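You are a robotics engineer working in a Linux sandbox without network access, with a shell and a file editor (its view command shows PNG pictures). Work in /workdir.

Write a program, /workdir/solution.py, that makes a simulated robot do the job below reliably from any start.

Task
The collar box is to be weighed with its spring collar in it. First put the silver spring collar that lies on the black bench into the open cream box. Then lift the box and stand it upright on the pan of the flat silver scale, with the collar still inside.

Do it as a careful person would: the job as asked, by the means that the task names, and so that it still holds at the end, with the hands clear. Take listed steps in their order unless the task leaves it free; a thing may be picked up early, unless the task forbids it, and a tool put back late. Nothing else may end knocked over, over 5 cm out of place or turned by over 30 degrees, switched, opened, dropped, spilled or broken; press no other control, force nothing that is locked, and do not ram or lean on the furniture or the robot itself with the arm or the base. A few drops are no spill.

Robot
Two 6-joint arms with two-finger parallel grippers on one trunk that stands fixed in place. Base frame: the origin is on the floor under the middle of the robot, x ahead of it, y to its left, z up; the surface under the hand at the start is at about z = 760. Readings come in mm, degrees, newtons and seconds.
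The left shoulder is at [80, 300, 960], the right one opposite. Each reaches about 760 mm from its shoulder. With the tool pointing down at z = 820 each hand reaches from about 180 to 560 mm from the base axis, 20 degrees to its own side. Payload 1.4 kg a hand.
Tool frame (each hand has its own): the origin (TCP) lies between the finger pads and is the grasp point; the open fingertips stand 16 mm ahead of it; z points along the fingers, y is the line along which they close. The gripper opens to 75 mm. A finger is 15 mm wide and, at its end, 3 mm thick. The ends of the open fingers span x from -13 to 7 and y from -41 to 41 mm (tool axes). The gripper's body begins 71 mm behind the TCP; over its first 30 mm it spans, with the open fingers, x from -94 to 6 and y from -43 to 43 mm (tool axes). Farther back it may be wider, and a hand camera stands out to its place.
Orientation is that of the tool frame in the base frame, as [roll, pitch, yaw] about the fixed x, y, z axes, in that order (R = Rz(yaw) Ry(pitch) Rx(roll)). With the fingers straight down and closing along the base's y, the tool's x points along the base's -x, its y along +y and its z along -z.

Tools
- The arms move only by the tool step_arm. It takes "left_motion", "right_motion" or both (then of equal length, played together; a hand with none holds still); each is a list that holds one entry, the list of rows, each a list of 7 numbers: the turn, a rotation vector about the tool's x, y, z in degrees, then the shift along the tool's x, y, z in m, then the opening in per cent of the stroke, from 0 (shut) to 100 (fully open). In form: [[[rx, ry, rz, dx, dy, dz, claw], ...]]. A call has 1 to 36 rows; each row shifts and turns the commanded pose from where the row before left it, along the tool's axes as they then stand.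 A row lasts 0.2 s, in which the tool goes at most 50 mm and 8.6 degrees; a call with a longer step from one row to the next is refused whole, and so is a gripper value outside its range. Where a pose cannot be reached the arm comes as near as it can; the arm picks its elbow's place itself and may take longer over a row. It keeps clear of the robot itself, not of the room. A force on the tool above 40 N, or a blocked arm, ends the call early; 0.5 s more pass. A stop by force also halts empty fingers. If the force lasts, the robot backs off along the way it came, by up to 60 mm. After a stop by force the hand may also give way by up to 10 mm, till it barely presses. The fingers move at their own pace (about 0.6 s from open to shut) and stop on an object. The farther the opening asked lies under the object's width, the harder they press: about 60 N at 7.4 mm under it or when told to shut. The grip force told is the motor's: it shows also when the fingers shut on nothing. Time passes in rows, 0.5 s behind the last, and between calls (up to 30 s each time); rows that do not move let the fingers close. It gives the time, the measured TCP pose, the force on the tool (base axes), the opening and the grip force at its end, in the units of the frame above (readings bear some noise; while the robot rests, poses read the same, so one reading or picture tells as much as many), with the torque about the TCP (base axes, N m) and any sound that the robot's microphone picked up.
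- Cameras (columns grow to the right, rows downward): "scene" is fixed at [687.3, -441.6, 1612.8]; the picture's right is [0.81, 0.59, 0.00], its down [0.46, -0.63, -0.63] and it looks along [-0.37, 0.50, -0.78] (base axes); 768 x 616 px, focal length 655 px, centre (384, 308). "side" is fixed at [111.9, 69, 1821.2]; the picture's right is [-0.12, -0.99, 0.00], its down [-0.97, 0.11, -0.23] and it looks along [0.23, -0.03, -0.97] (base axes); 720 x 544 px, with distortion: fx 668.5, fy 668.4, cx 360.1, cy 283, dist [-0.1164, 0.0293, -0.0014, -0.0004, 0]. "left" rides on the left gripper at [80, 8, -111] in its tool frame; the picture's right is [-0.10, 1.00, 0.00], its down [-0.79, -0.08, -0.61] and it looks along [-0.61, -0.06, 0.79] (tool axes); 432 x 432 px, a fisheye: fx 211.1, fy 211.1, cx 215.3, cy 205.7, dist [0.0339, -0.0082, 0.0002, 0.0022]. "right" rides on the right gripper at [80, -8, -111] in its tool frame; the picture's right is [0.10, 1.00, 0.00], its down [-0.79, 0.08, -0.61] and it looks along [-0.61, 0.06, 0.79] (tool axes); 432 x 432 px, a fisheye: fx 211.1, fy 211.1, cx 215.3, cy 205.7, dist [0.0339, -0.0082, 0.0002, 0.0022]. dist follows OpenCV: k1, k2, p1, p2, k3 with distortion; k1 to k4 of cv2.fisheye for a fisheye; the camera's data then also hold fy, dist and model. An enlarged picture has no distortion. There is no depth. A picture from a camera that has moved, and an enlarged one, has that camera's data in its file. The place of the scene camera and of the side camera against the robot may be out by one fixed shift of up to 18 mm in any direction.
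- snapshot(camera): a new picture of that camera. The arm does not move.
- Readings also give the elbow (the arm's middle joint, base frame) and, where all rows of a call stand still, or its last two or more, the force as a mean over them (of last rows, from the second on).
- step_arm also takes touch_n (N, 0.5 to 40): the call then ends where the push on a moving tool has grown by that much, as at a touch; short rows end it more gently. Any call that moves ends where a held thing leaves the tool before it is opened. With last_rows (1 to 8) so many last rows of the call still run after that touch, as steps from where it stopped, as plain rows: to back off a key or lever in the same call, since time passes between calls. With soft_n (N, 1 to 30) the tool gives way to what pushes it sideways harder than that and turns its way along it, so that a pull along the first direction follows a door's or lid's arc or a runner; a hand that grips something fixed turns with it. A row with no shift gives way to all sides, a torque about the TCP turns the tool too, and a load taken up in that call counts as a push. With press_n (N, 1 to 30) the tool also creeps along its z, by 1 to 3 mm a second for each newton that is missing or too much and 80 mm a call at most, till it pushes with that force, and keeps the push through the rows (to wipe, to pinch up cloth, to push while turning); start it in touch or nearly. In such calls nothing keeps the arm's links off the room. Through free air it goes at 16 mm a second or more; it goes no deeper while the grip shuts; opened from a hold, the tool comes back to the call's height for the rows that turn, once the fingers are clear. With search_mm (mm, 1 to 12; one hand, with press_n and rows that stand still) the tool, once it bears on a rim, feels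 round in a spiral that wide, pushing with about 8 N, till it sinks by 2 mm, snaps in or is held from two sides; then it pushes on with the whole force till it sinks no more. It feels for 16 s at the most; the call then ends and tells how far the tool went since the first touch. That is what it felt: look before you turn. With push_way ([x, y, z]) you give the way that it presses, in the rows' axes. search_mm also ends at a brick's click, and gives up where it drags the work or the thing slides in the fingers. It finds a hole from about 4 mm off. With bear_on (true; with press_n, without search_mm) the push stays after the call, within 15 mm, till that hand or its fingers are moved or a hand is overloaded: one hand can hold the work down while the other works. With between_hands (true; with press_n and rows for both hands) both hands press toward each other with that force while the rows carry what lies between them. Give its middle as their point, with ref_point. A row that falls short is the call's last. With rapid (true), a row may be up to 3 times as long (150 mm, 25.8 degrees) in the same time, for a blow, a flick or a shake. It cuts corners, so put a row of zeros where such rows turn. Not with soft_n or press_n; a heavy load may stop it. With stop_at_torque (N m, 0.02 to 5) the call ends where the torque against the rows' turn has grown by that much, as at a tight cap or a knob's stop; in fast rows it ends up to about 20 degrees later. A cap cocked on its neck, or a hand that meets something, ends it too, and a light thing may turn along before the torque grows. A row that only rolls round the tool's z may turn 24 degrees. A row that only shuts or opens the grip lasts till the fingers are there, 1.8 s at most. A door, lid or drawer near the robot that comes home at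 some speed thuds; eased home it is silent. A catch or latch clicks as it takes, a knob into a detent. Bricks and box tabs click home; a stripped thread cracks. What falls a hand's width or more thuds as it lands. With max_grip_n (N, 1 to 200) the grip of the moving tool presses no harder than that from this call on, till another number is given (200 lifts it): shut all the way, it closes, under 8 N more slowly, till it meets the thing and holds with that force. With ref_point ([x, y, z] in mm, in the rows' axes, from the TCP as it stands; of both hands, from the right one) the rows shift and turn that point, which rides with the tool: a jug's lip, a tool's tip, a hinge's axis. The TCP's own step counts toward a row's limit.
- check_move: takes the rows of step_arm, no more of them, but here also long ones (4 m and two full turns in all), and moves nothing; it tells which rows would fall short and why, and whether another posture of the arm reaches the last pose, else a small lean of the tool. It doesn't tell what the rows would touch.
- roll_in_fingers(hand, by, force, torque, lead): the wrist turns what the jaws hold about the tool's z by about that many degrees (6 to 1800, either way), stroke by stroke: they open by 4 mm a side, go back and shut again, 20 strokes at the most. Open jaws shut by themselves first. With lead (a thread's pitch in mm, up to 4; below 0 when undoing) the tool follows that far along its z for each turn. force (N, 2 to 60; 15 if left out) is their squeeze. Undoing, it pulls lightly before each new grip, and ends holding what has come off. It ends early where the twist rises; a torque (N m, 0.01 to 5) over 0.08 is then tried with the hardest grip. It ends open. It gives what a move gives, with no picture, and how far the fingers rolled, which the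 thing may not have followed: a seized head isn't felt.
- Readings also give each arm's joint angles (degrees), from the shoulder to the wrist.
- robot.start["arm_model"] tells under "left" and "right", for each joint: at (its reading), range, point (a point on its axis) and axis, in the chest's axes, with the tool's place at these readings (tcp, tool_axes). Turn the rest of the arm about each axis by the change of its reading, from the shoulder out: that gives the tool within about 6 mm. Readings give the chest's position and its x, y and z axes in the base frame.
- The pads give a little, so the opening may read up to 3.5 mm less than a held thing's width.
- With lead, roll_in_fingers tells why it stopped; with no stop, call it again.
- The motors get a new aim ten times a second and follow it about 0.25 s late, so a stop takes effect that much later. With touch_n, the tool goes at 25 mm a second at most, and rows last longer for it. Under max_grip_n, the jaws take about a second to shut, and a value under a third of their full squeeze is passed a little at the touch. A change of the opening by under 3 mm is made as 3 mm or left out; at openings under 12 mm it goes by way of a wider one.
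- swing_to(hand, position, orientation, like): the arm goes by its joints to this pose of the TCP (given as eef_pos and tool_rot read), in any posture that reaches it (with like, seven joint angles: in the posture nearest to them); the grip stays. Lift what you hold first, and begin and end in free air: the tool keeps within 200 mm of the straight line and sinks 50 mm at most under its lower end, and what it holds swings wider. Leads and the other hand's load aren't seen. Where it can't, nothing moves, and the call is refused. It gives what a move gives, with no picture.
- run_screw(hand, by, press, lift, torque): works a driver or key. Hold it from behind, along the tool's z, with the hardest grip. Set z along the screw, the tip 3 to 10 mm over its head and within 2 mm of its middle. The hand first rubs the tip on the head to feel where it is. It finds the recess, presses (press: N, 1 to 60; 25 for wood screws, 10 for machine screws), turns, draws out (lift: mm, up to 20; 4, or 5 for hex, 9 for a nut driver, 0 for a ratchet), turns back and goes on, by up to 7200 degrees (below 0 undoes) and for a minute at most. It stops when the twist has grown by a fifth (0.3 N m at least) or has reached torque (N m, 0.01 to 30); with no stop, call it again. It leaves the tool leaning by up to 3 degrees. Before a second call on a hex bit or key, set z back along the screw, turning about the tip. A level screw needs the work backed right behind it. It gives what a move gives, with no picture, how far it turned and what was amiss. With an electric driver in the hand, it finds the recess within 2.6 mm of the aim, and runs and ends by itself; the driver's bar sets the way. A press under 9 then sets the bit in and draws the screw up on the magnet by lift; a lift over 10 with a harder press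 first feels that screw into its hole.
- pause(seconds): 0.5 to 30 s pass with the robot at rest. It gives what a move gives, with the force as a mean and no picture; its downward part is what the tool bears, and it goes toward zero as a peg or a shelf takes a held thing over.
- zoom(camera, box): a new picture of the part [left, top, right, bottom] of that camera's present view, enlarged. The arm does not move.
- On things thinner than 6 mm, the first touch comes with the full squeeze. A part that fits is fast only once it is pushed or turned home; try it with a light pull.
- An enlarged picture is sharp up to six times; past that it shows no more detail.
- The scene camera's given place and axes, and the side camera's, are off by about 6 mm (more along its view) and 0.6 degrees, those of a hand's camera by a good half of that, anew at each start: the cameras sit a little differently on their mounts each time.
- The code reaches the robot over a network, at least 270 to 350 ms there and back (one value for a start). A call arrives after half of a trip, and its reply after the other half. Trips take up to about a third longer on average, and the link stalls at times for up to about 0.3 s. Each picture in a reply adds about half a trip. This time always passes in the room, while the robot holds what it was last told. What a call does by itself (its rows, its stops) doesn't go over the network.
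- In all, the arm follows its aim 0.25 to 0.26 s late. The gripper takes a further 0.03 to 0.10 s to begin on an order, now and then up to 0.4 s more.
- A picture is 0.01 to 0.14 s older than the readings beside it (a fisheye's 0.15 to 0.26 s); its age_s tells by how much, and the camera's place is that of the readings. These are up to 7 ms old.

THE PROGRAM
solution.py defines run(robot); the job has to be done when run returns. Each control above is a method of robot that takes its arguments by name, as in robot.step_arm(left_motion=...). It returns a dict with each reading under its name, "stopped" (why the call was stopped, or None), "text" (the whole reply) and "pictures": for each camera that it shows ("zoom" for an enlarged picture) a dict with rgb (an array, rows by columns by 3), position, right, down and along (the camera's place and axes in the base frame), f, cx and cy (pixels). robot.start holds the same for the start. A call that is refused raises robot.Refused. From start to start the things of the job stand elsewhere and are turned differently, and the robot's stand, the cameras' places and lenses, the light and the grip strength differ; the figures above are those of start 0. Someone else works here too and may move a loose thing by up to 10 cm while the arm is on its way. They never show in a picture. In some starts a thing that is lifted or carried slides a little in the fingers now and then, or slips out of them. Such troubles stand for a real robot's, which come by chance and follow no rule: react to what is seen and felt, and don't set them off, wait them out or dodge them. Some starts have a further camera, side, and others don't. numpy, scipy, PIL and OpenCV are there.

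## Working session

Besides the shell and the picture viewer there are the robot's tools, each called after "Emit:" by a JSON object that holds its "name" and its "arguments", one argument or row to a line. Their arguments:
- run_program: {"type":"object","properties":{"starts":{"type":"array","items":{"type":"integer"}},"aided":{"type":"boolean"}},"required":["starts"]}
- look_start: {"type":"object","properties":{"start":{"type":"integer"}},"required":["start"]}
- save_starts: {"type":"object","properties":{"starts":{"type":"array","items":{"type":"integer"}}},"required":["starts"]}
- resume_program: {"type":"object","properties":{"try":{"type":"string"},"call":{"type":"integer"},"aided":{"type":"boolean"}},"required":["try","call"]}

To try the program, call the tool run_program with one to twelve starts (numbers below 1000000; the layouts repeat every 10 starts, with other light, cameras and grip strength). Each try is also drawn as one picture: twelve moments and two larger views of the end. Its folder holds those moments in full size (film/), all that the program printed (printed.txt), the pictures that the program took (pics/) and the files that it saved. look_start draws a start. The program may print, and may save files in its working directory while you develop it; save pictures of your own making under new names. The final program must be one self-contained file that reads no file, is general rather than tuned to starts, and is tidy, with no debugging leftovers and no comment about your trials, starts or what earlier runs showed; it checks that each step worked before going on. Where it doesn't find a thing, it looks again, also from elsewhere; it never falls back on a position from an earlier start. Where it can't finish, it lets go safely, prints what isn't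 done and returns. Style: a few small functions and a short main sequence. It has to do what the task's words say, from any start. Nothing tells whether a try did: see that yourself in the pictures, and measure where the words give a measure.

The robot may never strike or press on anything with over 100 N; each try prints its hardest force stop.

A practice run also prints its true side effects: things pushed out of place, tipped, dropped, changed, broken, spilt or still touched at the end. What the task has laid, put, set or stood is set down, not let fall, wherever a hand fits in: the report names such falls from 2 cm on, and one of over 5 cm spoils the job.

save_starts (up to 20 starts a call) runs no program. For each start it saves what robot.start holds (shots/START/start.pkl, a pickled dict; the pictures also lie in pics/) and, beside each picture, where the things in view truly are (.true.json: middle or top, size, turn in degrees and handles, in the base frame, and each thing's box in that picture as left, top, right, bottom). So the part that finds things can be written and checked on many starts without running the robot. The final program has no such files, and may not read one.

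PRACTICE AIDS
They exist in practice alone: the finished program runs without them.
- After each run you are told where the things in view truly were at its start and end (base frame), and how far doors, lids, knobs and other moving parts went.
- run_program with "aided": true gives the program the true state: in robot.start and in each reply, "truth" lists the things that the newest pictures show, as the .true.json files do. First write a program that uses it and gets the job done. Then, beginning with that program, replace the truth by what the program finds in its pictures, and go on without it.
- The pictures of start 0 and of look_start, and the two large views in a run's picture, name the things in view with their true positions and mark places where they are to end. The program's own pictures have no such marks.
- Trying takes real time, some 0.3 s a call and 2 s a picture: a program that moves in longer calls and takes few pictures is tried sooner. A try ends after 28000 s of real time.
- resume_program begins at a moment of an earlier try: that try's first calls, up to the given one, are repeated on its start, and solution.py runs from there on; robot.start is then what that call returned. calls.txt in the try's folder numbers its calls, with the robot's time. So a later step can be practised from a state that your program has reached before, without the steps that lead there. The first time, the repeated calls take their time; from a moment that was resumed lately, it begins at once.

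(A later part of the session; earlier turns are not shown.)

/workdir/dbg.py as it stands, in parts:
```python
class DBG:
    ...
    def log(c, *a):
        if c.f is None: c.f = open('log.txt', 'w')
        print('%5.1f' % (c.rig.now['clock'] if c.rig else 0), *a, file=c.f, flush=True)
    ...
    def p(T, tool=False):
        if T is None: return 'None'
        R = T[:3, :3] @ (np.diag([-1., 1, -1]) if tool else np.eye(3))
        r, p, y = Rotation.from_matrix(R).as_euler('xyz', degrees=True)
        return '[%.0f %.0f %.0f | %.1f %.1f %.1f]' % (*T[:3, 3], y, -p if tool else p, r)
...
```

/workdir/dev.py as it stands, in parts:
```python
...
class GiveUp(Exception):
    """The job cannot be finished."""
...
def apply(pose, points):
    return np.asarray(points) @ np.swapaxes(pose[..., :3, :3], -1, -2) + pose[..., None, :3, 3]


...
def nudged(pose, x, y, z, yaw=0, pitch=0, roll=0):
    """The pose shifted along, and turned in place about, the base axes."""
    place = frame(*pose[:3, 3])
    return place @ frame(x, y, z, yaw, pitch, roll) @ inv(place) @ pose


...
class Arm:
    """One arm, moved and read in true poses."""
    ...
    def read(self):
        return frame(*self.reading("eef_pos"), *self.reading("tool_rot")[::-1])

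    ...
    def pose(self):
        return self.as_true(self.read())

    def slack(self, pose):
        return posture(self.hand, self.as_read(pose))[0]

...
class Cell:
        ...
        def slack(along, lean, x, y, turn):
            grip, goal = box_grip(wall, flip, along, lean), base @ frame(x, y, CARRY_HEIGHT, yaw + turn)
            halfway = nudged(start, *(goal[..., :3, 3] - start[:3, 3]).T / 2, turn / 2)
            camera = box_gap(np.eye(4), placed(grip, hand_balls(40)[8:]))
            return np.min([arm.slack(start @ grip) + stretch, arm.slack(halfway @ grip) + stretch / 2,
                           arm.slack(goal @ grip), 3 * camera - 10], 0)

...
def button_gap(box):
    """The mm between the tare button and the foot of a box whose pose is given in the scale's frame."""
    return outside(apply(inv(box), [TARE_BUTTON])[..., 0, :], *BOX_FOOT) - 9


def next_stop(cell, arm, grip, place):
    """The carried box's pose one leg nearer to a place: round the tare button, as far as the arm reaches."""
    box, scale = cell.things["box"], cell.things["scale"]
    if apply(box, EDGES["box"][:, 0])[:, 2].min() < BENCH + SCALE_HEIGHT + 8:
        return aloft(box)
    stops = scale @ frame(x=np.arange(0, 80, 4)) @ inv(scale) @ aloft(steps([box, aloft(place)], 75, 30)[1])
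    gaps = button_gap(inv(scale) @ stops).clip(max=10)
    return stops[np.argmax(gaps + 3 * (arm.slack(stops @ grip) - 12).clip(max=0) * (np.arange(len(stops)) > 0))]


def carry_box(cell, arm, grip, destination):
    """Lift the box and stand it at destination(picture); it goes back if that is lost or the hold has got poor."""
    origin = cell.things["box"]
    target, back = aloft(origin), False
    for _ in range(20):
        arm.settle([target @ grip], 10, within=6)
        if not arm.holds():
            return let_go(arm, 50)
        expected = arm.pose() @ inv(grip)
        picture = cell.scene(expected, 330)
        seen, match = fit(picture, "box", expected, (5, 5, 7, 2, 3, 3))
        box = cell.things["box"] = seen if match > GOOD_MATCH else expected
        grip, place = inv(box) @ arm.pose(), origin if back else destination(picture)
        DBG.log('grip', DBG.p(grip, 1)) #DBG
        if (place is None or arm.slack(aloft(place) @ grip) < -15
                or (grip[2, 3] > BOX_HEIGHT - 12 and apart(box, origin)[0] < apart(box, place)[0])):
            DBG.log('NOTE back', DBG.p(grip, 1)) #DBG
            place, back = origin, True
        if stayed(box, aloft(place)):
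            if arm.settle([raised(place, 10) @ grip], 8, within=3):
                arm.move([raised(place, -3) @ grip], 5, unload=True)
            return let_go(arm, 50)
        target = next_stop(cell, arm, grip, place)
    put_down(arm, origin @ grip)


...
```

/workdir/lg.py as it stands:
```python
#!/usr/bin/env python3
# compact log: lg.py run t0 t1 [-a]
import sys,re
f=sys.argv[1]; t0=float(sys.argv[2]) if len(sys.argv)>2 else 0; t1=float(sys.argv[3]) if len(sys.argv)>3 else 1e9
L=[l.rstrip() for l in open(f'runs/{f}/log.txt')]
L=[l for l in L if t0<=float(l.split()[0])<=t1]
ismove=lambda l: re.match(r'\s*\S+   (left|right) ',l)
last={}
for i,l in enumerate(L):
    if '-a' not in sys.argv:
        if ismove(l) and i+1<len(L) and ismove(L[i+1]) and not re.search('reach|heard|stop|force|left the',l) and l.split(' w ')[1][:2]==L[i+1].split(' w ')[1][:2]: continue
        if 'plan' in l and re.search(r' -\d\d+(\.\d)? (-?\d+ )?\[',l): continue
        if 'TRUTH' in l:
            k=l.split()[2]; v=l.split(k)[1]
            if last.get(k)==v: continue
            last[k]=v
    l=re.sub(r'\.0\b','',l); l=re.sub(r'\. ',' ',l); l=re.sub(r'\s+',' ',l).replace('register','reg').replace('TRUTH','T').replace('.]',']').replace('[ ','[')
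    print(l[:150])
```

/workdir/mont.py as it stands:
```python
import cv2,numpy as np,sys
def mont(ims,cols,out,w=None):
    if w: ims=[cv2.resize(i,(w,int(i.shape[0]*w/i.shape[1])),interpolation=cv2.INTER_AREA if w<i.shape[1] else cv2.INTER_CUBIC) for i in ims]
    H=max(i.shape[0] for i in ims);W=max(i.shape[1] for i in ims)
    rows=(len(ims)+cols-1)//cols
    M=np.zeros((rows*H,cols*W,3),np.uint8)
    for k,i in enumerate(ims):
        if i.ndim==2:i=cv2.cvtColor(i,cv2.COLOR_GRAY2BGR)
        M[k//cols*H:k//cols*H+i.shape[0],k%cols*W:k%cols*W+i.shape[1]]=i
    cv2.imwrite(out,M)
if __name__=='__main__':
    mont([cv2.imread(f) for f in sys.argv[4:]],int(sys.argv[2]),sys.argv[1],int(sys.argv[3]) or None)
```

```bash
cd /workdir && python3 - <<'E'
s=open('dev.py').read()
i=s.index("    gaps = button_gap(inv(scale) @ stops)"); j=s.index("def carry_box(")
s=s[:i]+'''    slack, gaps = arm.slack(stops @ grip), button_gap(inv(scale) @ stops).clip(max=15)
    return stops[np.where(slack >= min(12, slack[0]), gaps, -np.inf).argmax()]


'''+s[j:]
open('dev.py','w').write(s)
E
cat > faults.py <<'E'

LAY = np.array([(459,-160),(652,-229),(503,-215),(564,-164),(367,-209),(585,-275),(344,-239),(625,-284),(450,-442),(447,-321)])
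exec(PLAN)
ST = {'n': {}, 'fault': None, 'split': None}
def _drop(arm):
    DBG.log('NOTE FAULT drop', DBG.p(arm.pose(), 1))
    for o in (100 if arm.collar is not None else 40, 0):
        arm.cell.readings = arm.cell.robot.step_arm(**{f"{arm.hand}_motion": [[[0,0,0,0,0,0,o]] * 3]})
def _fire(cell, fault, arm=None):
    kind = fault[2]
    if kind == 'stale':
        DBG.log('NOTE FAULT stale', *fault[3:]); cell.things[fault[3]] = nudged(cell.things[fault[3]], fault[4], fault[5], 0, fault[6])
    elif kind == 'drop': _drop([a for a in cell.arms if a.taken_at is not None][0])
    elif kind == 'middrop': ST['split'] = fault[3]
    elif kind == 'giveup': raise GiveUp('test')
def _wrap(name):
    f = globals()[name]
    def g(*a, **k):
        cell = a[0] if isinstance(a[0], Cell) else a[0].cell
        if ST['fault'] is None and 'collar' in cell.things:
            ST['fault'] = FAULTS.get(int(norm(LAY - apply(cell.things['collar'], [(32,0,0)])[0,:2], axis=1).argmin()), [])
        ST['n'][name] = ST['n'].get(name, 0) + 1
        for fault in ST['fault'] or []:
            if fault[:2] == (name, ST['n'][name]): _fire(cell, fault)
        return f(*a, **k)
    globals()[name] = g
for _n in ('plan_pick', 'bring_collar_over_box', 'plan_drop', 'lay_collar', 'plan_carry', 'grasp_box', 'carry_box', 'next_stop'): _wrap(_n)
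_send = Arm.send
def _send2(self, aims):
    if ST['split'] is not None and len(aims) > 5:
        k, ST['split'] = int(len(aims) * ST['split']), None
        _send(self, aims[:k]); _drop(self); return _send(self, aims[k:])
    return _send(self, aims)
Arm.send = _send2
E
cat > mkf.sh <<'E'
#!/bin/bash
# fault-injection build: ./mkf.sh 'FAULTS={...}'
cd /workdir; (cat dev.py dbg.py; echo "PLAN = '''$1'''"; cat faults.py) > solution.py; python3 -c "import solution"
E
chmod +x mkf.sh; ./mkf.sh 'FAULTS={0:[("plan_pick",1,"stale","collar",-50,-80,15)],1:[("bring_collar_over_box",1,"drop")],2:[("plan_drop",1,"stale","box",70,50,10)],3:[("plan_carry",1,"stale","box",-40,-80,-10)],4:[("plan_carry",1,"stale","scale",-60,70,10)],6:[("next_stop",3,"stale","scale",60,40,0)],7:[("plan_drop",1,"middrop",0.7)],8:[("next_stop",3,"drop")]}'
```

```text
(no output)
```

Emit:
{"name": "run_program", "arguments": {
  "starts": [110,111,112,113,114,116,117,118],
  "aided": true
}}

```text
start 110: the program ran to its end; ended at 155 s after 89 calls; force stops 0; side effects: none; picture: runs/011_start110/film.png
truly, at the start (base frame, mm): spring collar middle [459.0, -160.0, 771.0], turned 142.0 degrees; A-marked box middle [412.0, 56.0, 848.0], turned -176.0 degrees; kitchen scale pan top [364.0, 290.0, 778.0], turned -90.0 degrees; kitchen scale middle [346.0, 290.0, 769.0], turned -90.0 degrees; kitchen scale tare button middle [260.0, 235.0, 779.0], slid to -0.0 (shut 0.0, open 2.0); collar grip middle [482.0, -161.0, 775.0], turned to -0.0 degrees (shut 0.0, open 40.0); A-marked box front latch middle [552.0, 65.0, 911.0], turned to 165.0 degrees (shut 0.0, open 165.0); grey latch tongue middle [562.0, 66.0, 904.0], turned to 0.0 degrees (shut 0.0, open 20.0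)
truly, at the end (base frame, mm): spring collar middle [391.0, 272.0, 792.0], turned 144.0 degrees; A-marked box top [363.0, 296.0, 781.0], turned 144.0 degrees; A-marked box middle [363.0, 296.0, 866.0], turned 144.0 degrees; kitchen scale pan top [364.0, 290.0, 778.0], turned -90.0 degrees; A-marked box front latch middle [477.0, 213.0, 929.0], turned to 165.0 degrees (shut 0.0, open 165.0); grey latch tongue middle [484.0, 207.0, 922.0], turned to 0.0 degrees (shut 0.0, open 20.0); kitchen scale middle [346.0, 290.0, 769.0], turned -90.0 degrees; kitchen scale tare button middle [260.0, 235.0, 779.0], slid to -0.0 (shut 0.0, open 2.0); collar grip middle [415.0, 272.0, 796.0], turned to -0.0 degrees (shut 0.0, open 40.0)
truly, parts that move: kitchen scale tare button slides from 0 (shut) to 2 (open) mm: -0 at the start, -0 to -0 on the way, -0 at the end; collar grip turns from 0 (shut) to 40 (open) degrees: -0 at the start, -0 to 2.5 on the way, -0 at the end; A-marked box front latch turns from 0 (shut) to 165 (open) degrees: 165 at the start, 165 to 165 on the way, 165 at the end; grey latch tongue turns from 0 (shut) to 20 (open) degrees: 0 at the start, 0 to 0 on the way, 0 at the end; A-marked box rear latch turns from 0 (shut) to 165 (open) degrees: 165 at the start, 165 to 165 on the way, 165 at the end; grey latch tongue turns from 0 (shut) to 20 (open) degrees: 0 at the start, 0 to 0 on the way, 0 at the end; grey latch tongue turns from 0 (shut) to 20 (open) degrees: 0 at the start, 0 to 0 on the way, 0 at the end; grey latch tongue turns from 0 (shut) to 20 (open) degrees: 0 at the start, 0 to 0 on the way, 0 at the end

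start 111: the program ran to its end; ended at 207 s after 110 calls; force stops 0; side effects: none; picture: runs/011_start111/film.png
truly, at the start (base frame, mm): spring collar middle [652.0, -229.0, 771.0], turned 157.0 degrees; A-marked box top [568.0, -27.0, 763.0], turned 11.0 degrees; A-marked box middle [568.0, -27.0, 848.0], turned 11.0 degrees; kitchen scale pan top [548.0, 228.0, 778.0], turned -90.0 degrees; kitchen scale tare button middle [444.0, 173.0, 779.0], slid to -0.0 (shut 0.0, open 2.0); kitchen scale middle [530.0, 228.0, 769.0], turned -90.0 degrees; grey latch tongue middle [420.0, -55.0, 904.0], turned to 0.0 degrees (shut 0.0, open 20.0); A-marked box front latch middle [430.0, -53.0, 911.0], turned to 165.0 degrees (shut 0.0, open 165.0); collar grip middle [676.0, -223.0, 775.0], turned to -0.0 degrees (shut 0.0, open 40.0); A-marked box rear latch middle [706.0, -1.0, 911.0], turned to 165.0 degrees (shut 0.0, open 165.0); grey latch tongue middle [716.0, 1.0, 904.0], turned to 0.0 degrees (shut 0.0, open 20.0)
truly, at the end (base frame, mm): spring collar middle [569.0, 214.0, 792.0], turned 150.0 degrees; A-marked box top [547.0, 237.0, 781.0], turned -32.0 degrees; A-marked box middle [547.0, 237.0, 866.0], turned -32.0 degrees; kitchen scale pan top [548.0, 228.0, 778.0], turned -90.0 degrees; kitchen scale tare button middle [444.0, 173.0, 779.0], slid to -0.0 (shut 0.0, open 2.0); kitchen scale middle [530.0, 228.0, 769.0], turned -90.0 degrees; collar grip middle [593.0, 217.0, 796.0], turned to -0.0 degrees (shut 0.0, open 40.0); A-marked box rear latch middle [666.0, 162.0, 929.0], turned to 165.0 degrees (shut 0.0, open 165.0); grey latch tongue middle [674.0, 157.0, 922.0], turned to 0.0 degrees (shut 0.0, open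 20.0)
truly, parts that move: kitchen scale tare button slides from 0 (shut) to 2 (open) mm: -0 at the start, -0 to -0 on the way, -0 at the end; grey latch tongue turns from 0 (shut) to 20 (open) degrees: 0 at the start, 0 to 0 on the way, 0 at the end; A-marked box front latch turns from 0 (shut) to 165 (open) degrees: 165 at the start, 165 to 165 on the way, 165 at the end; collar grip turns from 0 (shut) to 40 (open) degrees: -0 at the start, -0 to 2.8 on the way, -0 at the end; A-marked box rear latch turns from 0 (shut) to 165 (open) degrees: 165 at the start, 165 to 165 on the way, 165 at the end; grey latch tongue turns from 0 (shut) to 20 (open) degrees: 0 at the start, 0 to 0 on the way, 0 at the end; grey latch tongue turns from 0 (shut) to 20 (open) degrees: 0 at the start, 0 to 0 on the way, 0 at the end; grey strap end turns from 0 (shut) to 33 (open) degrees: -0 at the start, -0 to -0 on the way, -0 at the end

start 112: the program ran to its end; ended at 142 s after 82 calls; force stops 0; side effects: none; picture: runs/011_start112/film.png
truly, at the start (base frame, mm): spring collar middle [503.0, -215.0, 771.0], turned 180.0 degrees; A-marked box top [476.0, 19.0, 763.0], turned 180.0 degrees; A-marked box middle [476.0, 19.0, 848.0], turned 180.0 degrees; kitchen scale pan top [548.0, 255.0, 778.0], turned -90.0 degrees; kitchen scale tare button middle [444.0, 200.0, 779.0], slid to -0.0 (shut 0.0, open 2.0); kitchen scale middle [530.0, 255.0, 769.0], turned -90.0 degrees; collar grip middle [523.0, -201.0, 775.0], turned to -0.0 degrees (shut 0.0, open 40.0); A-marked box front latch middle [617.0, 18.0, 911.0], turned to 165.0 degrees (shut 0.0, open 165.0); grey latch tongue middle [626.0, 18.0, 904.0], turned to 0.0 degrees (shut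 0.0, open 20.0)
truly, at the end (base frame, mm): spring collar middle [549.0, 295.0, 792.0], turned -89.0 degrees; A-marked box top [549.0, 256.0, 781.0], turned -88.0 degrees; A-marked box middle [549.0, 256.0, 866.0], turned -88.0 degrees; kitchen scale pan top [548.0, 255.0, 778.0], turned -90.0 degrees; A-marked box front latch middle [545.0, 397.0, 929.0], turned to 165.0 degrees (shut 0.0, open 165.0); grey latch tongue middle [544.0, 407.0, 922.0], turned to 0.0 degrees (shut 0.0, open 20.0); kitchen scale tare button middle [444.0, 200.0, 779.0], slid to -0.0 (shut 0.0, open 2.0); collar grip middle [535.0, 314.0, 796.0], turned to -0.0 degrees (shut 0.0, open 40.0); kitchen scale middle [530.0, 255.0, 769.0], turned -90.0 degrees; A-marked box rear latch middle [554.0, 116.0, 929.0], turned to 165.0 degrees (shut 0.0, open 165.0); grey latch tongue middle [554.0, 106.0, 922.0], turned to 0.0 degrees (shut 0.0, open 20.0)
truly, parts that move: kitchen scale tare button slides from 0 (shut) to 2 (open) mm: -0 at the start, -0 to -0 on the way, -0 at the end; collar grip turns from 0 (shut) to 40 (open) degrees: -0 at the start, -0 to 2.4 on the way, -0 at the end; A-marked box front latch turns from 0 (shut) to 165 (open) degrees: 165 at the start, 165 to 165 on the way, 165 at the end; grey latch tongue turns from 0 (shut) to 20 (open) degrees: 0 at the start, 0 to 0 on the way, 0 at the end; grey strap end turns from 0 (shut) to 33 (open) degrees: -0 at the start, -0 to -0 on the way, -0 at the end; A-marked box rear latch turns from 0 (shut) to 165 (open) degrees: 165 at the start, 165 to 165 on the way, 165 at the end; grey latch tongue turns from 0 (shut) to 20 (open) degrees: 0 at the start, 0 to 0 on the way, 0 at the end; grey latch tongue turns from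 0 (shut) to 20 (open) degrees: 0 at the start, 0 to 0 on the way, 0 at the end

start 113: the program ran to its end; ended at 162 s after 87 calls; force stops 0; side effects: none; picture: runs/011_start113/film.png
truly, at the start (base frame, mm): spring collar middle [564.0, -164.0, 771.0], turned -178.0 degrees; A-marked box top [457.0, 16.0, 763.0], turned 4.0 degrees; A-marked box middle [457.0, 16.0, 848.0], turned 4.0 degrees; kitchen scale pan top [485.0, 240.0, 778.0], turned -90.0 degrees; kitchen scale middle [467.0, 240.0, 769.0], turned -90.0 degrees; kitchen scale tare button middle [381.0, 185.0, 779.0], slid to -0.0 (shut 0.0, open 2.0); collar grip middle [583.0, -150.0, 775.0], turned to -0.0 degrees (shut 0.0, open 40.0); grey latch tongue middle [307.0, 5.0, 904.0], turned to 0.0 degrees (shut 0.0, open 20.0); A-marked box rear latch middle [597.0, 26.0, 911.0], turned to 165.0 degrees (shut 0.0, open 165.0); grey latch tongue middle [607.0, 27.0, 904.0], turned to 0.0 degrees (shut 0.0, open 20.0)
truly, at the end (base frame, mm): spring collar middle [504.0, 229.0, 792.0], turned 140.0 degrees; A-marked box top [487.0, 247.0, 781.0], turned -37.0 degrees; A-marked box middle [487.0, 247.0, 866.0], turned -37.0 degrees; kitchen scale pan top [485.0, 240.0, 778.0], turned -90.0 degrees; kitchen scale tare button middle [381.0, 185.0, 779.0], slid to -0.0 (shut 0.0, open 2.0); kitchen scale middle [467.0, 240.0, 769.0], turned -90.0 degrees; collar grip middle [528.0, 228.0, 796.0], turned to -0.0 degrees (shut 0.0, open 40.0); A-marked box rear latch middle [599.0, 162.0, 929.0], turned to 165.0 degrees (shut 0.0, open 165.0); grey latch tongue middle [607.0, 157.0, 922.0], turned to 0.0 degrees (shut 0.0, open 20.0)
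truly, parts that move: kitchen scale tare button slides from 0 (shut) to 2 (open) mm: -0 at the start, -0 to -0 on the way, -0 at the end; collar grip turns from 0 (shut) to 40 (open) degrees: -0 at the start, -0 to 0.8 on the way, -0 at the end; grey latch tongue turns from 0 (shut) to 20 (open) degrees: 0 at the start, 0 to 0 on the way, 0 at the end; A-marked box rear latch turns from 0 (shut) to 165 (open) degrees: 165 at the start, 165 to 165 on the way, 165 at the end; grey latch tongue turns from 0 (shut) to 20 (open) degrees: 0 at the start, 0 to 0 on the way, 0 at the end; grey latch tongue turns from 0 (shut) to 20 (open) degrees: 0 at the start, 0 to 0 on the way, 0 at the end; grey strap end turns from 0 (shut) to 33 (open) degrees: -0 at the start, -0 to -0 on the way, -0 at the end; A-marked box lid handle slides from 0 (shut) to 22 (open) mm: -0 at the start, -0 to -0 on the way, -0 at the end

start 114: the program ran to its end; ended at 140 s after 74 calls; force stops 0; side effects: none; picture: runs/011_start114/film.png
truly, at the start (base frame, mm): spring collar middle [367.0, -209.0, 771.0], turned -94.0 degrees; A-marked box top [520.0, 93.0, 763.0], turned 0.0 degrees; A-marked box middle [520.0, 93.0, 848.0], turned 0.0 degrees; kitchen scale pan top [498.0, 303.0, 778.0], turned -90.0 degrees; kitchen scale tare button middle [394.0, 248.0, 779.0], slid to -0.0 (shut 0.0, open 2.0); kitchen scale middle [480.0, 303.0, 769.0], turned -90.0 degrees; collar grip middle [354.0, -189.0, 775.0], turned to -0.0 degrees (shut 0.0, open 40.0); A-marked box front latch middle [379.0, 93.0, 911.0], turned to 165.0 degrees (shut 0.0, open 165.0); grey latch tongue middle [370.0, 93.0, 904.0], turned to 0.0 degrees (shut 0.0, open 20.0); A-marked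 box rear latch middle [661.0, 93.0, 911.0], turned to 165.0 degrees (shut 0.0, open 165.0); grey latch tongue middle [670.0, 93.0, 904.0], turned to 0.0 degrees (shut 0.0, open 20.0)
truly, at the end (base frame, mm): spring collar middle [522.0, 291.0, 792.0], turned 152.0 degrees; A-marked box top [496.0, 305.0, 781.0], turned -37.0 degrees; A-marked box middle [496.0, 305.0, 866.0], turned -37.0 degrees; kitchen scale pan top [498.0, 303.0, 778.0], turned -90.0 degrees; kitchen scale tare button middle [394.0, 248.0, 779.0], slid to -0.0 (shut 0.0, open 2.0); kitchen scale middle [480.0, 303.0, 769.0], turned -90.0 degrees; collar grip middle [546.0, 294.0, 796.0], turned to -0.0 degrees (shut 0.0, open 40.0); A-marked box rear latch middle [609.0, 221.0, 929.0], turned to 165.0 degrees (shut 0.0, open 165.0); grey latch tongue middle [616.0, 215.0, 922.0], turned to 0.0 degrees (shut 0.0, open 20.0)
truly, parts that move: kitchen scale tare button slides from 0 (shut) to 2 (open) mm: -0 at the start, -0 to -0 on the way, -0 at the end; collar grip turns from 0 (shut) to 40 (open) degrees: -0 at the start, -0 to 3 on the way, -0 at the end; A-marked box front latch turns from 0 (shut) to 165 (open) degrees: 165 at the start, 165 to 165 on the way, 165 at the end; grey latch tongue turns from 0 (shut) to 20 (open) degrees: 0 at the start, 0 to 0 on the way, 0 at the end; A-marked box rear latch turns from 0 (shut) to 165 (open) degrees: 165 at the start, 165 to 165 on the way, 165 at the end; grey latch tongue turns from 0 (shut) to 20 (open) degrees: 0 at the start, 0 to 0 on the way, 0 at the end; grey latch tongue turns from 0 (shut) to 20 (open) degrees: 0 at the start, 0 to 0 on the way, 0 at the end; grey strap end turns from 0 (shut) to 33 (open) degrees: -0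 at the start, -0 to -0 on the way, -0 at the end

start 116: the program ran to its end; ended at 146 s after 85 calls; force stops 0; side effects: none; picture: runs/011_start116/film.png
truly, at the start (base frame, mm): spring collar middle [344.0, -239.0, 771.0], turned 162.0 degrees; A-marked box top [425.0, -21.0, 763.0], turned -173.0 degrees; A-marked box middle [425.0, -21.0, 848.0], turned -173.0 degrees; kitchen scale pan top [498.0, 223.0, 778.0], turned -90.0 degrees; collar grip middle [367.0, -232.0, 775.0], turned to -0.0 degrees (shut 0.0, open 40.0); kitchen scale middle [480.0, 223.0, 769.0], turned -90.0 degrees; kitchen scale tare button middle [394.0, 168.0, 779.0], slid to -0.0 (shut 0.0, open 2.0); A-marked box front latch middle [565.0, -3.0, 911.0], turned to 165.0 degrees (shut 0.0, open 165.0); grey latch tongue middle [574.0, -2.0, 904.0], turned to 0.0 degrees (shut 0.0, open 20.0)
truly, at the end (base frame, mm): spring collar middle [518.0, 203.0, 792.0], turned 149.0 degrees; A-marked box top [499.0, 229.0, 781.0], turned 146.0 degrees; A-marked box middle [499.0, 229.0, 866.0], turned 146.0 degrees; kitchen scale pan top [498.0, 223.0, 778.0], turned -90.0 degrees; kitchen scale tare button middle [394.0, 168.0, 779.0], slid to -0.0 (shut 0.0, open 2.0); kitchen scale middle [480.0, 223.0, 769.0], turned -90.0 degrees; collar grip middle [542.0, 206.0, 796.0], turned to -0.0 degrees (shut 0.0, open 40.0); A-marked box front latch middle [616.0, 150.0, 929.0], turned to 165.0 degrees (shut 0.0, open 165.0); grey latch tongue middle [624.0, 145.0, 922.0], turned to 0.0 degrees (shut 0.0, open 20.0)
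truly, parts that move: collar grip turns from 0 (shut) to 40 (open) degrees: -0 at the start, -0 to 2.8 on the way, -0 at the end; kitchen scale tare button slides from 0 (shut) to 2 (open) mm: -0 at the start, -0 to -0 on the way, -0 at the end; A-marked box front latch turns from 0 (shut) to 165 (open) degrees: 165 at the start, 165 to 165 on the way, 165 at the end; grey latch tongue turns from 0 (shut) to 20 (open) degrees: 0 at the start, 0 to 0 on the way, 0 at the end; A-marked box rear latch turns from 0 (shut) to 165 (open) degrees: 165 at the start, 165 to 165 on the way, 165 at the end; grey latch tongue turns from 0 (shut) to 20 (open) degrees: 0 at the start, 0 to 0 on the way, 0 at the end; grey latch tongue turns from 0 (shut) to 20 (open) degrees: 0 at the start, 0 to 0 on the way, 0 at the end; grey latch tongue turns from 0 (shut) to 20 (open) degrees: 0 at the start, 0 to 0 on the way, 0 at the end

start 117: the program ran to its end; ended at 317 s after 184 calls; force stops 12, the hardest at 40 N; side effects: none; picture: runs/011_start117/film.png
truly, at the start (base frame, mm): spring collar middle [625.0, -284.0, 771.0], turned -133.0 degrees; A-marked box top [539.0, 33.0, 763.0], turned -8.0 degrees; A-marked box middle [539.0, 33.0, 848.0], turned -8.0 degrees; kitchen scale pan top [615.0, 290.0, 778.0], turned -90.0 degrees; kitchen scale tare button middle [511.0, 235.0, 779.0], slid to -0.0 (shut 0.0, open 2.0); kitchen scale middle [597.0, 290.0, 769.0], turned -90.0 degrees; grey latch tongue middle [390.0, 53.0, 904.0], turned to 0.0 degrees (shut 0.0, open 20.0); A-marked box front latch middle [400.0, 52.0, 911.0], turned to 165.0 degrees (shut 0.0, open 165.0); collar grip middle [628.0, -260.0, 775.0], turned to -0.0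 degrees (shut 0.0, open 40.0); A-marked box rear latch middle [678.0, 14.0, 911.0], turned to 165.0 degrees (shut 0.0, open 165.0); grey latch tongue middle [688.0, 13.0, 904.0], turned to 0.0 degrees (shut 0.0, open 20.0)
truly, at the end (base frame, mm): spring collar middle [679.0, 282.0, 792.0], turned 163.0 degrees; A-marked box top [620.0, 294.0, 781.0], turned -37.0 degrees; A-marked box middle [620.0, 294.0, 866.0], turned -37.0 degrees; kitchen scale pan top [615.0, 290.0, 778.0], turned -90.0 degrees; kitchen scale tare button middle [511.0, 235.0, 779.0], slid to -0.0 (shut 0.0, open 2.0); kitchen scale middle [597.0, 290.0, 769.0], turned -90.0 degrees
truly, parts that move: kitchen scale tare button slides from 0 (shut) to 2 (open) mm: -0 at the start, -0 to -0 on the way, -0 at the end; grey latch tongue turns from 0 (shut) to 20 (open) degrees: 0 at the start, 0 to 0 on the way, 0 at the end; A-marked box front latch turns from 0 (shut) to 165 (open) degrees: 165 at the start, 165 to 165 on the way, 165 at the end; collar grip turns from 0 (shut) to 40 (open) degrees: -0 at the start, -0 to 3 on the way, -0 at the end; A-marked box rear latch turns from 0 (shut) to 165 (open) degrees: 165 at the start, 164.9 to 165 on the way, 165 at the end; grey latch tongue turns from 0 (shut) to 20 (open) degrees: 0 at the start, 0 to 0 on the way, 0 at the end; grey latch tongue turns from 0 (shut) to 20 (open) degrees: 0 at the start, 0 to 0 on the way, 0 at the end; grey strap end turns from 0 (shut) to 33 (open) degrees: -0 at the start, -0 to -0 on the way, -0 at the end

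start 118: the program ran to its end; ended at 180 s after 104 calls; force stops 0; side effects: none; picture: runs/011_start118/film.png
truly, at the start (base frame, mm): spring collar middle [450.0, -442.0, 771.0], turned -127.0 degrees; A-marked box top [422.0, -238.0, 763.0], turned -173.0 degrees; A-marked box middle [422.0, -238.0, 848.0], turned -173.0 degrees; kitchen scale pan top [448.0, -2.0, 778.0], turned -90.0 degrees; kitchen scale middle [430.0, -2.0, 769.0], turned -90.0 degrees; collar grip middle [451.0, -418.0, 775.0], turned to -0.0 degrees (shut 0.0, open 40.0); grey latch tongue middle [273.0, -256.0, 904.0], turned to 0.0 degrees (shut 0.0, open 20.0); A-marked box rear latch middle [282.0, -254.0, 911.0], turned to 165.0 degrees (shut 0.0, open 165.0); kitchen scale tare button middle [344.0, -57.0, 779.0], slid to -0.0 (shut 0.0, open 2.0)
truly, at the end (base frame, mm): spring collar middle [462.0, -20.0, 792.0], turned 141.0 degrees; A-marked box top [447.0, 3.0, 781.0], turned 143.0 degrees; A-marked box middle [447.0, 3.0, 866.0], turned 143.0 degrees; kitchen scale pan top [448.0, -2.0, 778.0], turned -90.0 degrees; grey latch tongue middle [326.0, 92.0, 922.0], turned to 0.0 degrees (shut 0.0, open 20.0); kitchen scale tare button middle [344.0, -57.0, 779.0], slid to -0.0 (shut 0.0, open 2.0); A-marked box front latch middle [560.0, -81.0, 929.0], turned to 165.0 degrees (shut 0.0, open 165.0); grey latch tongue middle [568.0, -87.0, 922.0], turned to 0.0 degrees (shut 0.0, open 20.0)
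truly, parts that move: collar grip turns from 0 (shut) to 40 (open) degrees: -0 at the start, -0 to 3.1 on the way, -0 at the end; grey latch tongue turns from 0 (shut) to 20 (open) degrees: 0 at the start, 0 to 0 on the way, 0 at the end; A-marked box rear latch turns from 0 (shut) to 165 (open) degrees: 165 at the start, 165 to 165 on the way, 165 at the end; kitchen scale tare button slides from 0 (shut) to 2 (open) mm: -0 at the start, -0 to -0 on the way, -0 at the end; grey latch tongue turns from 0 (shut) to 20 (open) degrees: 0 at the start, 0 to 0 on the way, 0 at the end; A-marked box front latch turns from 0 (shut) to 165 (open) degrees: 165 at the start, 165 to 165 on the way, 165 at the end; grey latch tongue turns from 0 (shut) to 20 (open) degrees: 0 at the start, 0 to 0 on the way, 0 at the end; grey latch tongue turns from 0 (shut) to 20 (open) degrees: 0 at the start, 0 to 0 on the way, 0 at the end
```

```bash
cd /workdir; for s in 110 111 112 113 114 116 118; do echo $s $(grep -h "NOTE \(FAULT\|followed\|gone\|back\|lost\)" runs/011_start$s/log.txt | cut -c1-70 | tr -s ' '); done; ./lg.py 011_start117 36 200 | grep -v " reg \| fit " | cut -c1-150 | head -90
```

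```text
110 6.2 NOTE FAULT stale collar -50 -80 15
111 39.5 NOTE FAULT drop [663 -237 820 | -22.4 36.4 2.4]
112 38.6 NOTE FAULT stale box 70 50 10 46.9 NOTE followed box [-78 -38 -0 | -9.9 0.0 -0.1]
113 81.1 NOTE FAULT stale box -40 -80 -10 93.5 NOTE followed box [31 83 -2 | 10.2 0.3 0.0]
114 77.6 NOTE FAULT stale scale -60 70 10 99.4 NOTE followed scale [47 -78 -1 | -9.9 0.0 0.0]
116 107.7 NOTE FAULT stale scale 60 40 0 112.0 NOTE followed scale [-60 -40 0 | 0.2 0.0 0.0]
118 105.0 NOTE FAULT drop [431 -287 954 | -6.6 17.6 8.0]
 36.9 right 1 [661 -272 777 | 37.4 42.3 3.3] F [-1 0 1] w 75 0
 40.6 right 6 [653 -271 824 | 35.9 40.3 5.6] F [-1 0 -4] w 60.2 51.2
 40.6 T collar [615, -284, 817] -134 3 802
 40.6 NOTE held [-5 1 -2 | 1 0.4 -0.3] 0.70
 40.6 drop plan 15.7 [57 14 5 42 11] [17 18 21 23 25 26 29 30 30 30 30]
 40.6 to [613 25 1042 | -18.2 51.8 39.6]
 45.5 right 14 [637 -152 1057 | 16.6 51.3 15.2] F [6 1 2] w 60.2 51.1
 45.5 NOTE FAULT drop [637 -152 1057 | 16.6 51.3 15.2]
 54.6 right 1 [613 26 1036 | -17.5 50.9 39] F [-2 0 -2] w 0 39.1
 54.6 to [536 3 1013 | 31.7 40.9 1.9]
 57.9 right 12 [535 1 1033 | 31.1 43.1 2.9] F [2 1 3] w 0 39.6
 57.9 T collar [590, -152, 771] -159 0 759
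 57.9 reg: few 4 30 30
 57.9 NOTE in box 0.21
 57.9 to [290 -360 1031 | -15 7.9 0.7]
 64.5 right 19 [291 -357 1020 | -14.6 6.6 0.7] F [3 2 2] w 0 39.3
 64.5 to [536 33 1002 | -29.2 28 -0.2]
 69.4 left 20 [536 36 1007 | -28.7 29.5 -0.7] F [-5 3 -2] w 75 0.1
 69.4 NOTE in box 0.30
 69.4 to [290 359 1030 | 15 2 -0]
 76.4 left 21 [293 357 1023 | 14.4 1.2 -0.4] F [-0 -2 -1] w 75 0.1
 76.4 pick plan right 180 0 8.8 [23 48 5 48 4 19 39 2]
 76.4 to [612 -180 851 | 44.2 47.9 4.7]
 90.9 right 1 [612 -179 850 | 44.3 47.8 4.8] F [-6 -0 -1] w 75 0
 90.9 follow box 1 0.83
 90.9 to [638 -150 810 | 44.1 47.9 4.7]
 97.4 right 1 [641 -149 813 | 44.7 48.3 4] F [2 1 3] w 75 0
 97.4 to [638 -150 800 | 44.1 47.9 4.7]
102.5 right 1 [639 -149 780 | 44.4 48.3 4.4] F [-5 -1 3] w 75 0
106.2 right 6 [628 -152 823 | 42.4 45.3 7.1] F [-4 -0 -3] w 59.9 50.8
106.2 T collar [577, -154, 816] -161 4 800
106.2 NOTE held [1 -1 -7 | 1.6 -5.4 3.6] 0.66
106.2 drop plan 11.8 [56 7 21 47 1] [13 15 16 19 22 24 25 29 30 30]
106.2 to [614 1 1019 | 17.4 62.5 -11.7]
113.8 right 1 [615 1 1016 | 17.3 62.3 -11.8] F [2 2 1] w 59.1 47
113.8 T collar [567, 27, 992] 153 20 958
113.8 reg: few 16 6 6
113.8 NOTE held [-2 -1 -1 | -0.9 1.4 3.3] 0.66
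113.8 follow box 1 0.79
113.8 follow box 1 0.81
113.8 to [630 -1 945 | 29.9 54.7 -25.4]
120.9 right 1 [631 -0 945 | 29.8 54.7 -25.3] F [-7 -8 -3] w 59.1 47
120.9 to [625 5 870 | 19.8 45.9 -8.2]
124.8 right 1 [624 5 869 | 19.8 45.5 -8.1] F [-11 -7 -2] w 59.1 46.5
124.8 to [630 7 795 | 15.3 47.1 -0.2]
129.6 right 1 [630 7 793 | 15 47.3 0.1] F [3 2 0] w 59.1 46.9
129.6 T collar [577, 25, 780] 162 5 763
129.6 T box [539, 33, 848] -8 0 760
129.6 T scale [597, 290, 769] -90 0 760
138.1 right 27 [630 -9 1011 | 20.3 60.8 -14.5] F [10 8 2] w 70.1 0.1
138.1 to [547 -9 1015 | 30 41.9 2.1]
140.5 right 8 [548 -8 1025 | 29.5 42.9 2.6] F [8 6 4] w 70.1 0
140.5 T collar [577, 24, 774] 163 0 763
140.5 NOTE in box 0.76
140.5 to [290 -360 1031 | -15 7.9 0.5]
146.9 right 19 [293 -363 1029 | -14.9 8 0.5] F [5 1 2] w 70.1 0.1
146.9 on scale? [-55 -258 2 | -7.8 -1 0.4] button 109
146.9 carry plan left 0 0 35 35 [-2 22 21 0 99]
146.9 carry plan left 180 180 37 18 [15 40 19 1 -29]
146.9 to [532 -71 986 | -10.6 43.6 5.1]
160.3 left 1 [532 -72 982 | -10.7 43.2 5.1] F [6 -5 3] w 50 0.1
160.3 follow box 1 0.81
160.3 follow box 1 0.87
160.3 to [538 -71 905 | -12.1 40.9 7.3]
164.7 left 7 [537 -70 906 | -12.5 41 7.6] F [2 -1 2] w 50 0
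166.5 left 3 [538 -69 905 | -12.5 40.8 7.6] F [-4 5 0] w 9.3 51
166.5 to [540 -70 949 | -11.5 40.1 6.5]
170.9 left 2 [539 -69 940 | -11.8 38.6 6.9] F [-2 1 -6] w 10.4 51.3
170.9 T collar [573, 26, 785] 165 1 772
170.9 T box [535, 33, 860] -9 1 769
170.9 follow scale 1 0.85
170.9 T collar [573, 26, 785] 165 1 773
170.9 follow scale 0 0.00
170.9 grip [-6 -88 167 | -3.5 38.7 6.5]
170.9 NOTE back [-6 -88 167 | -3.5 38.7 6.5]
170.9 to [539 -69 967 | -11.6 38.7 6.5]
176.2 left 1 [539 -67 974 | -11.2 40.8 6] F [-6 8 -6] w 12.2 50.7
177.4 left 1 [539 -75 969 | -10.5 40.8 4] F [-9 10 -6] w 11.6 50.7
177.4 T collar [583, 18, 785] -165 11 761
177.4 T box [529, 15, 865] -8 11 754
177.4 grip [-4 -93 177 | -11.6 41 17.3]
177.4 NOTE back [-4 -93 177 | -11.6 41 17.3]
177.4 to [530 -106 977 | -19.3 41 17.3]
182.4 left 2 [530 -108 970 | -16.5 48.7 12.8] F [1 0 -5] w 11.6 51.3
182.4 T collar [607, 2, 805] -165 7 785
182.4 T box [541, -7, 875] -9 7 765
182.4 grip [-8 -95 179 | -10.6 41.2 16.2]
182.4 NOTE back [-8 -95 179 | -10.6 41.2 16.2]
182.4 to [551 -122 979 | -18.7 41.2 16.2]
187.6 left 3 [553 -123 972 | -12.4 53.9 7.5] F [5 -6 -1] w 11 51.1
```

```bash
cd /workdir && ./lg.py 011_start117 187 330 | grep -v " reg \| fit \|T collar\|follow \|NOTE back\|carry plan" | cut -c1-135 | head -75; python3 mont.py v/a.png 3 430 $(ls runs/011_start117/fit*box.jpg | sed -n '12,17p'); ls runs/011_start117/fit*box.jpg | sed -n '12,17p' | xargs -n1 basename | xargs
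```

```text
187.6 left 3 [553 -123 972 | -12.4 53.9 7.5] F [5 -6 -1] w 11 51.1
187.6 T box [568, -29, 875] -8 12 753
187.6 grip [-6 -93 179 | -8.8 42.3 13.9]
187.6 to [586 -145 979 | -16.6 42.3 13.9]
190.2 left 5 [589 -147 977 | -0.7 61.8 -5.9] F [7 -8 -1] w 10.1 51.5
190.2 T box [613, -54, 883] -6 18 748
190.2 grip [-6 -92 181 | -1.4 43.3 2.7]
190.2 to [647 -169 981 | -6.9 43.3 2.7]
197.9 left 8 [655 -173 978 | 39.3 65.8 -51.6] F [10 -9 2] w 10.3 51.4
197.9 T box [667, -89, 869] -10 13 752
197.9 grip [-6 -92 181 | -1.4 43.3 2.7]
197.9 to [755 -251 981 | -0.7 43.3 2.7]
200.7 left 15 [681 -203 1011 | 87.2 57.5 -104.1] F [-7 5 5] w 11 50.8 ['left hand out of reach, approached as far as the arm can: row 6
200.7 NOTE lost 103 5
200.7 T box [698, -123, 873] -14 12 751
200.7 grip [-6 -92 181 | -1.4 43.3 2.7]
200.7 to [857 -324 981 | 15.9 43.3 2.7]
203.1 left 23 [668 -222 954 | 76.2 61.8 -95.7] F [-6 7 -0] w 11.2 51.3 stopped in row 2 (left hand): the force on the tool passed its l
203.1 NOTE lost 225 23
203.1 T box [693, -133, 869] -17 10 753
203.1 grip [-6 -92 181 | -1.4 43.3 2.7]
203.1 to [819 -344 981 | 6.9 43.3 2.7]
205.2 left 21 [665 -227 957 | 76.2 62 -96.8] F [2 -4 -0] w 11.2 51.3 stopped in row 2 (left hand): the force on the tool passed its lim
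205.2 NOTE lost 204 16
205.2 T box [691, -136, 868] -18 9 754
205.2 grip [-6 -92 181 | -1.4 43.3 2.7]
205.2 to [815 -351 981 | 5.9 43.3 2.7]
207.4 left 21 [658 -235 953 | 74.7 62.6 -96.8] F [-4 4 0] w 11.2 51 stopped in row 2 (left hand): the force on the tool passed its limi
207.4 NOTE lost 206 16
207.4 T box [688, -142, 865] -20 9 756
207.4 grip [-6 -92 181 | -1.4 43.3 2.7]
207.4 to [804 -362 981 | 3.8 43.3 2.7]
209.3 left 21 [656 -237 942 | 71.7 63.7 -94.1] F [8 -9 -2] w 11.2 51.2 stopped in row 2 (left hand): the force on the tool passed its l
209.3 NOTE lost 205 16
209.3 T box [688, -143, 864] -20 8 756
209.3 grip [-6 -92 181 | -1.4 43.3 2.7]
209.3 to [797 -361 981 | 1.9 43.3 2.7]
211.3 left 20 [656 -238 956 | 74.6 63 -97.4] F [-8 8 1] w 11 51 stopped in row 2 (left hand): the force on the tool passed its limit at
211.3 NOTE lost 198 14
211.3 T box [687, -143, 864] -20 8 756
211.3 grip [-6 -92 181 | -1.4 43.3 2.7]
211.3 to [801 -365 981 | 3.1 43.3 2.7]
213.3 left 21 [655 -237 938 | 70.9 64.1 -93.1] F [7 -7 -1] w 11 50.8 stopped in row 2 (left hand): the force on the tool passed its lim
213.3 NOTE lost 207 15
213.3 grip [-6 -92 181 | -1.4 43.3 2.7]
213.3 to [795 -360 981 | 1.6 43.3 2.7]
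215.1 left 20 [656 -237 977 | 79.2 61.4 -102.2] F [-27 30 7] w 11 50.5 ['left hand out of reach, approached as far as the arm can: row 
215.1 NOTE lost 195 13
215.1 T box [687, -141, 864] -20 9 756
215.1 grip [-6 -92 181 | -1.4 43.3 2.7]
215.1 to [811 -368 981 | 5.6 43.3 2.7]
217.6 left 22 [655 -238 953 | 74 63.3 -96.5] F [-0 2 -0] w 11 50.7 stopped in row 2 (left hand): the force on the tool passed its limit
217.6 NOTE lost 214 17
217.6 T box [686, -142, 864] -20 8 756
217.6 grip [-6 -92 181 | -1.4 43.3 2.7]
217.6 to [800 -364 981 | 2.7 43.3 2.7]
219.7 left 21 [655 -238 948 | 73.3 63.6 -95.7] F [1 -0 -2] w 11 51 stopped in row 2 (left hand): the force on the tool passed its limit
219.7 NOTE lost 203 15
219.7 grip [-6 -92 181 | -1.4 43.3 2.7]
219.7 to [799 -363 981 | 2.4 43.3 2.7]
221.8 left 21 [655 -239 952 | 73.4 63.6 -95.9] F [-6 8 -0] w 11 51.2 stopped in row 2 (left hand): the force on the tool passed its lim
221.8 NOTE lost 201 15
221.8 T box [686, -143, 863] -20 8 756
221.8 grip [-6 -92 181 | -1.4 43.3 2.7]
221.8 to [798 -364 981 | 2.3 43.3 2.7]
223.8 left 21 [653 -239 942 | 70.6 64.4 -93.1] F [10 -10 -4] w 10.8 51.7 stopped in row 2 (left hand): the force on the tool passed its
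223.8 NOTE lost 203 15
223.8 T box [686, -143, 863] -21 8 756
223.8 grip [-6 -92 181 | -1.4 43.3 2.7]
223.8 to [792 -362 981 | 1 43.3 2.7]
225.8 left 20 [655 -238 949 | 73.3 63.8 -95.8] F [2 -3 -0] w 10.8 50.7 stopped in row 2 (left hand): the force on the tool passed its l
225.8 NOTE lost 196 13
225.8 T box [685, -142, 863] -20 8 756
225.8 grip [-6 -92 181 | -1.4 43.3 2.7]
225.8 to [798 -363 981 | 2.2 43.3 2.7]
fit26_box.jpg fit28_box.jpg fit29_box.jpg fit30_box.jpg fit31_box.jpg fit37_box.jpg
```

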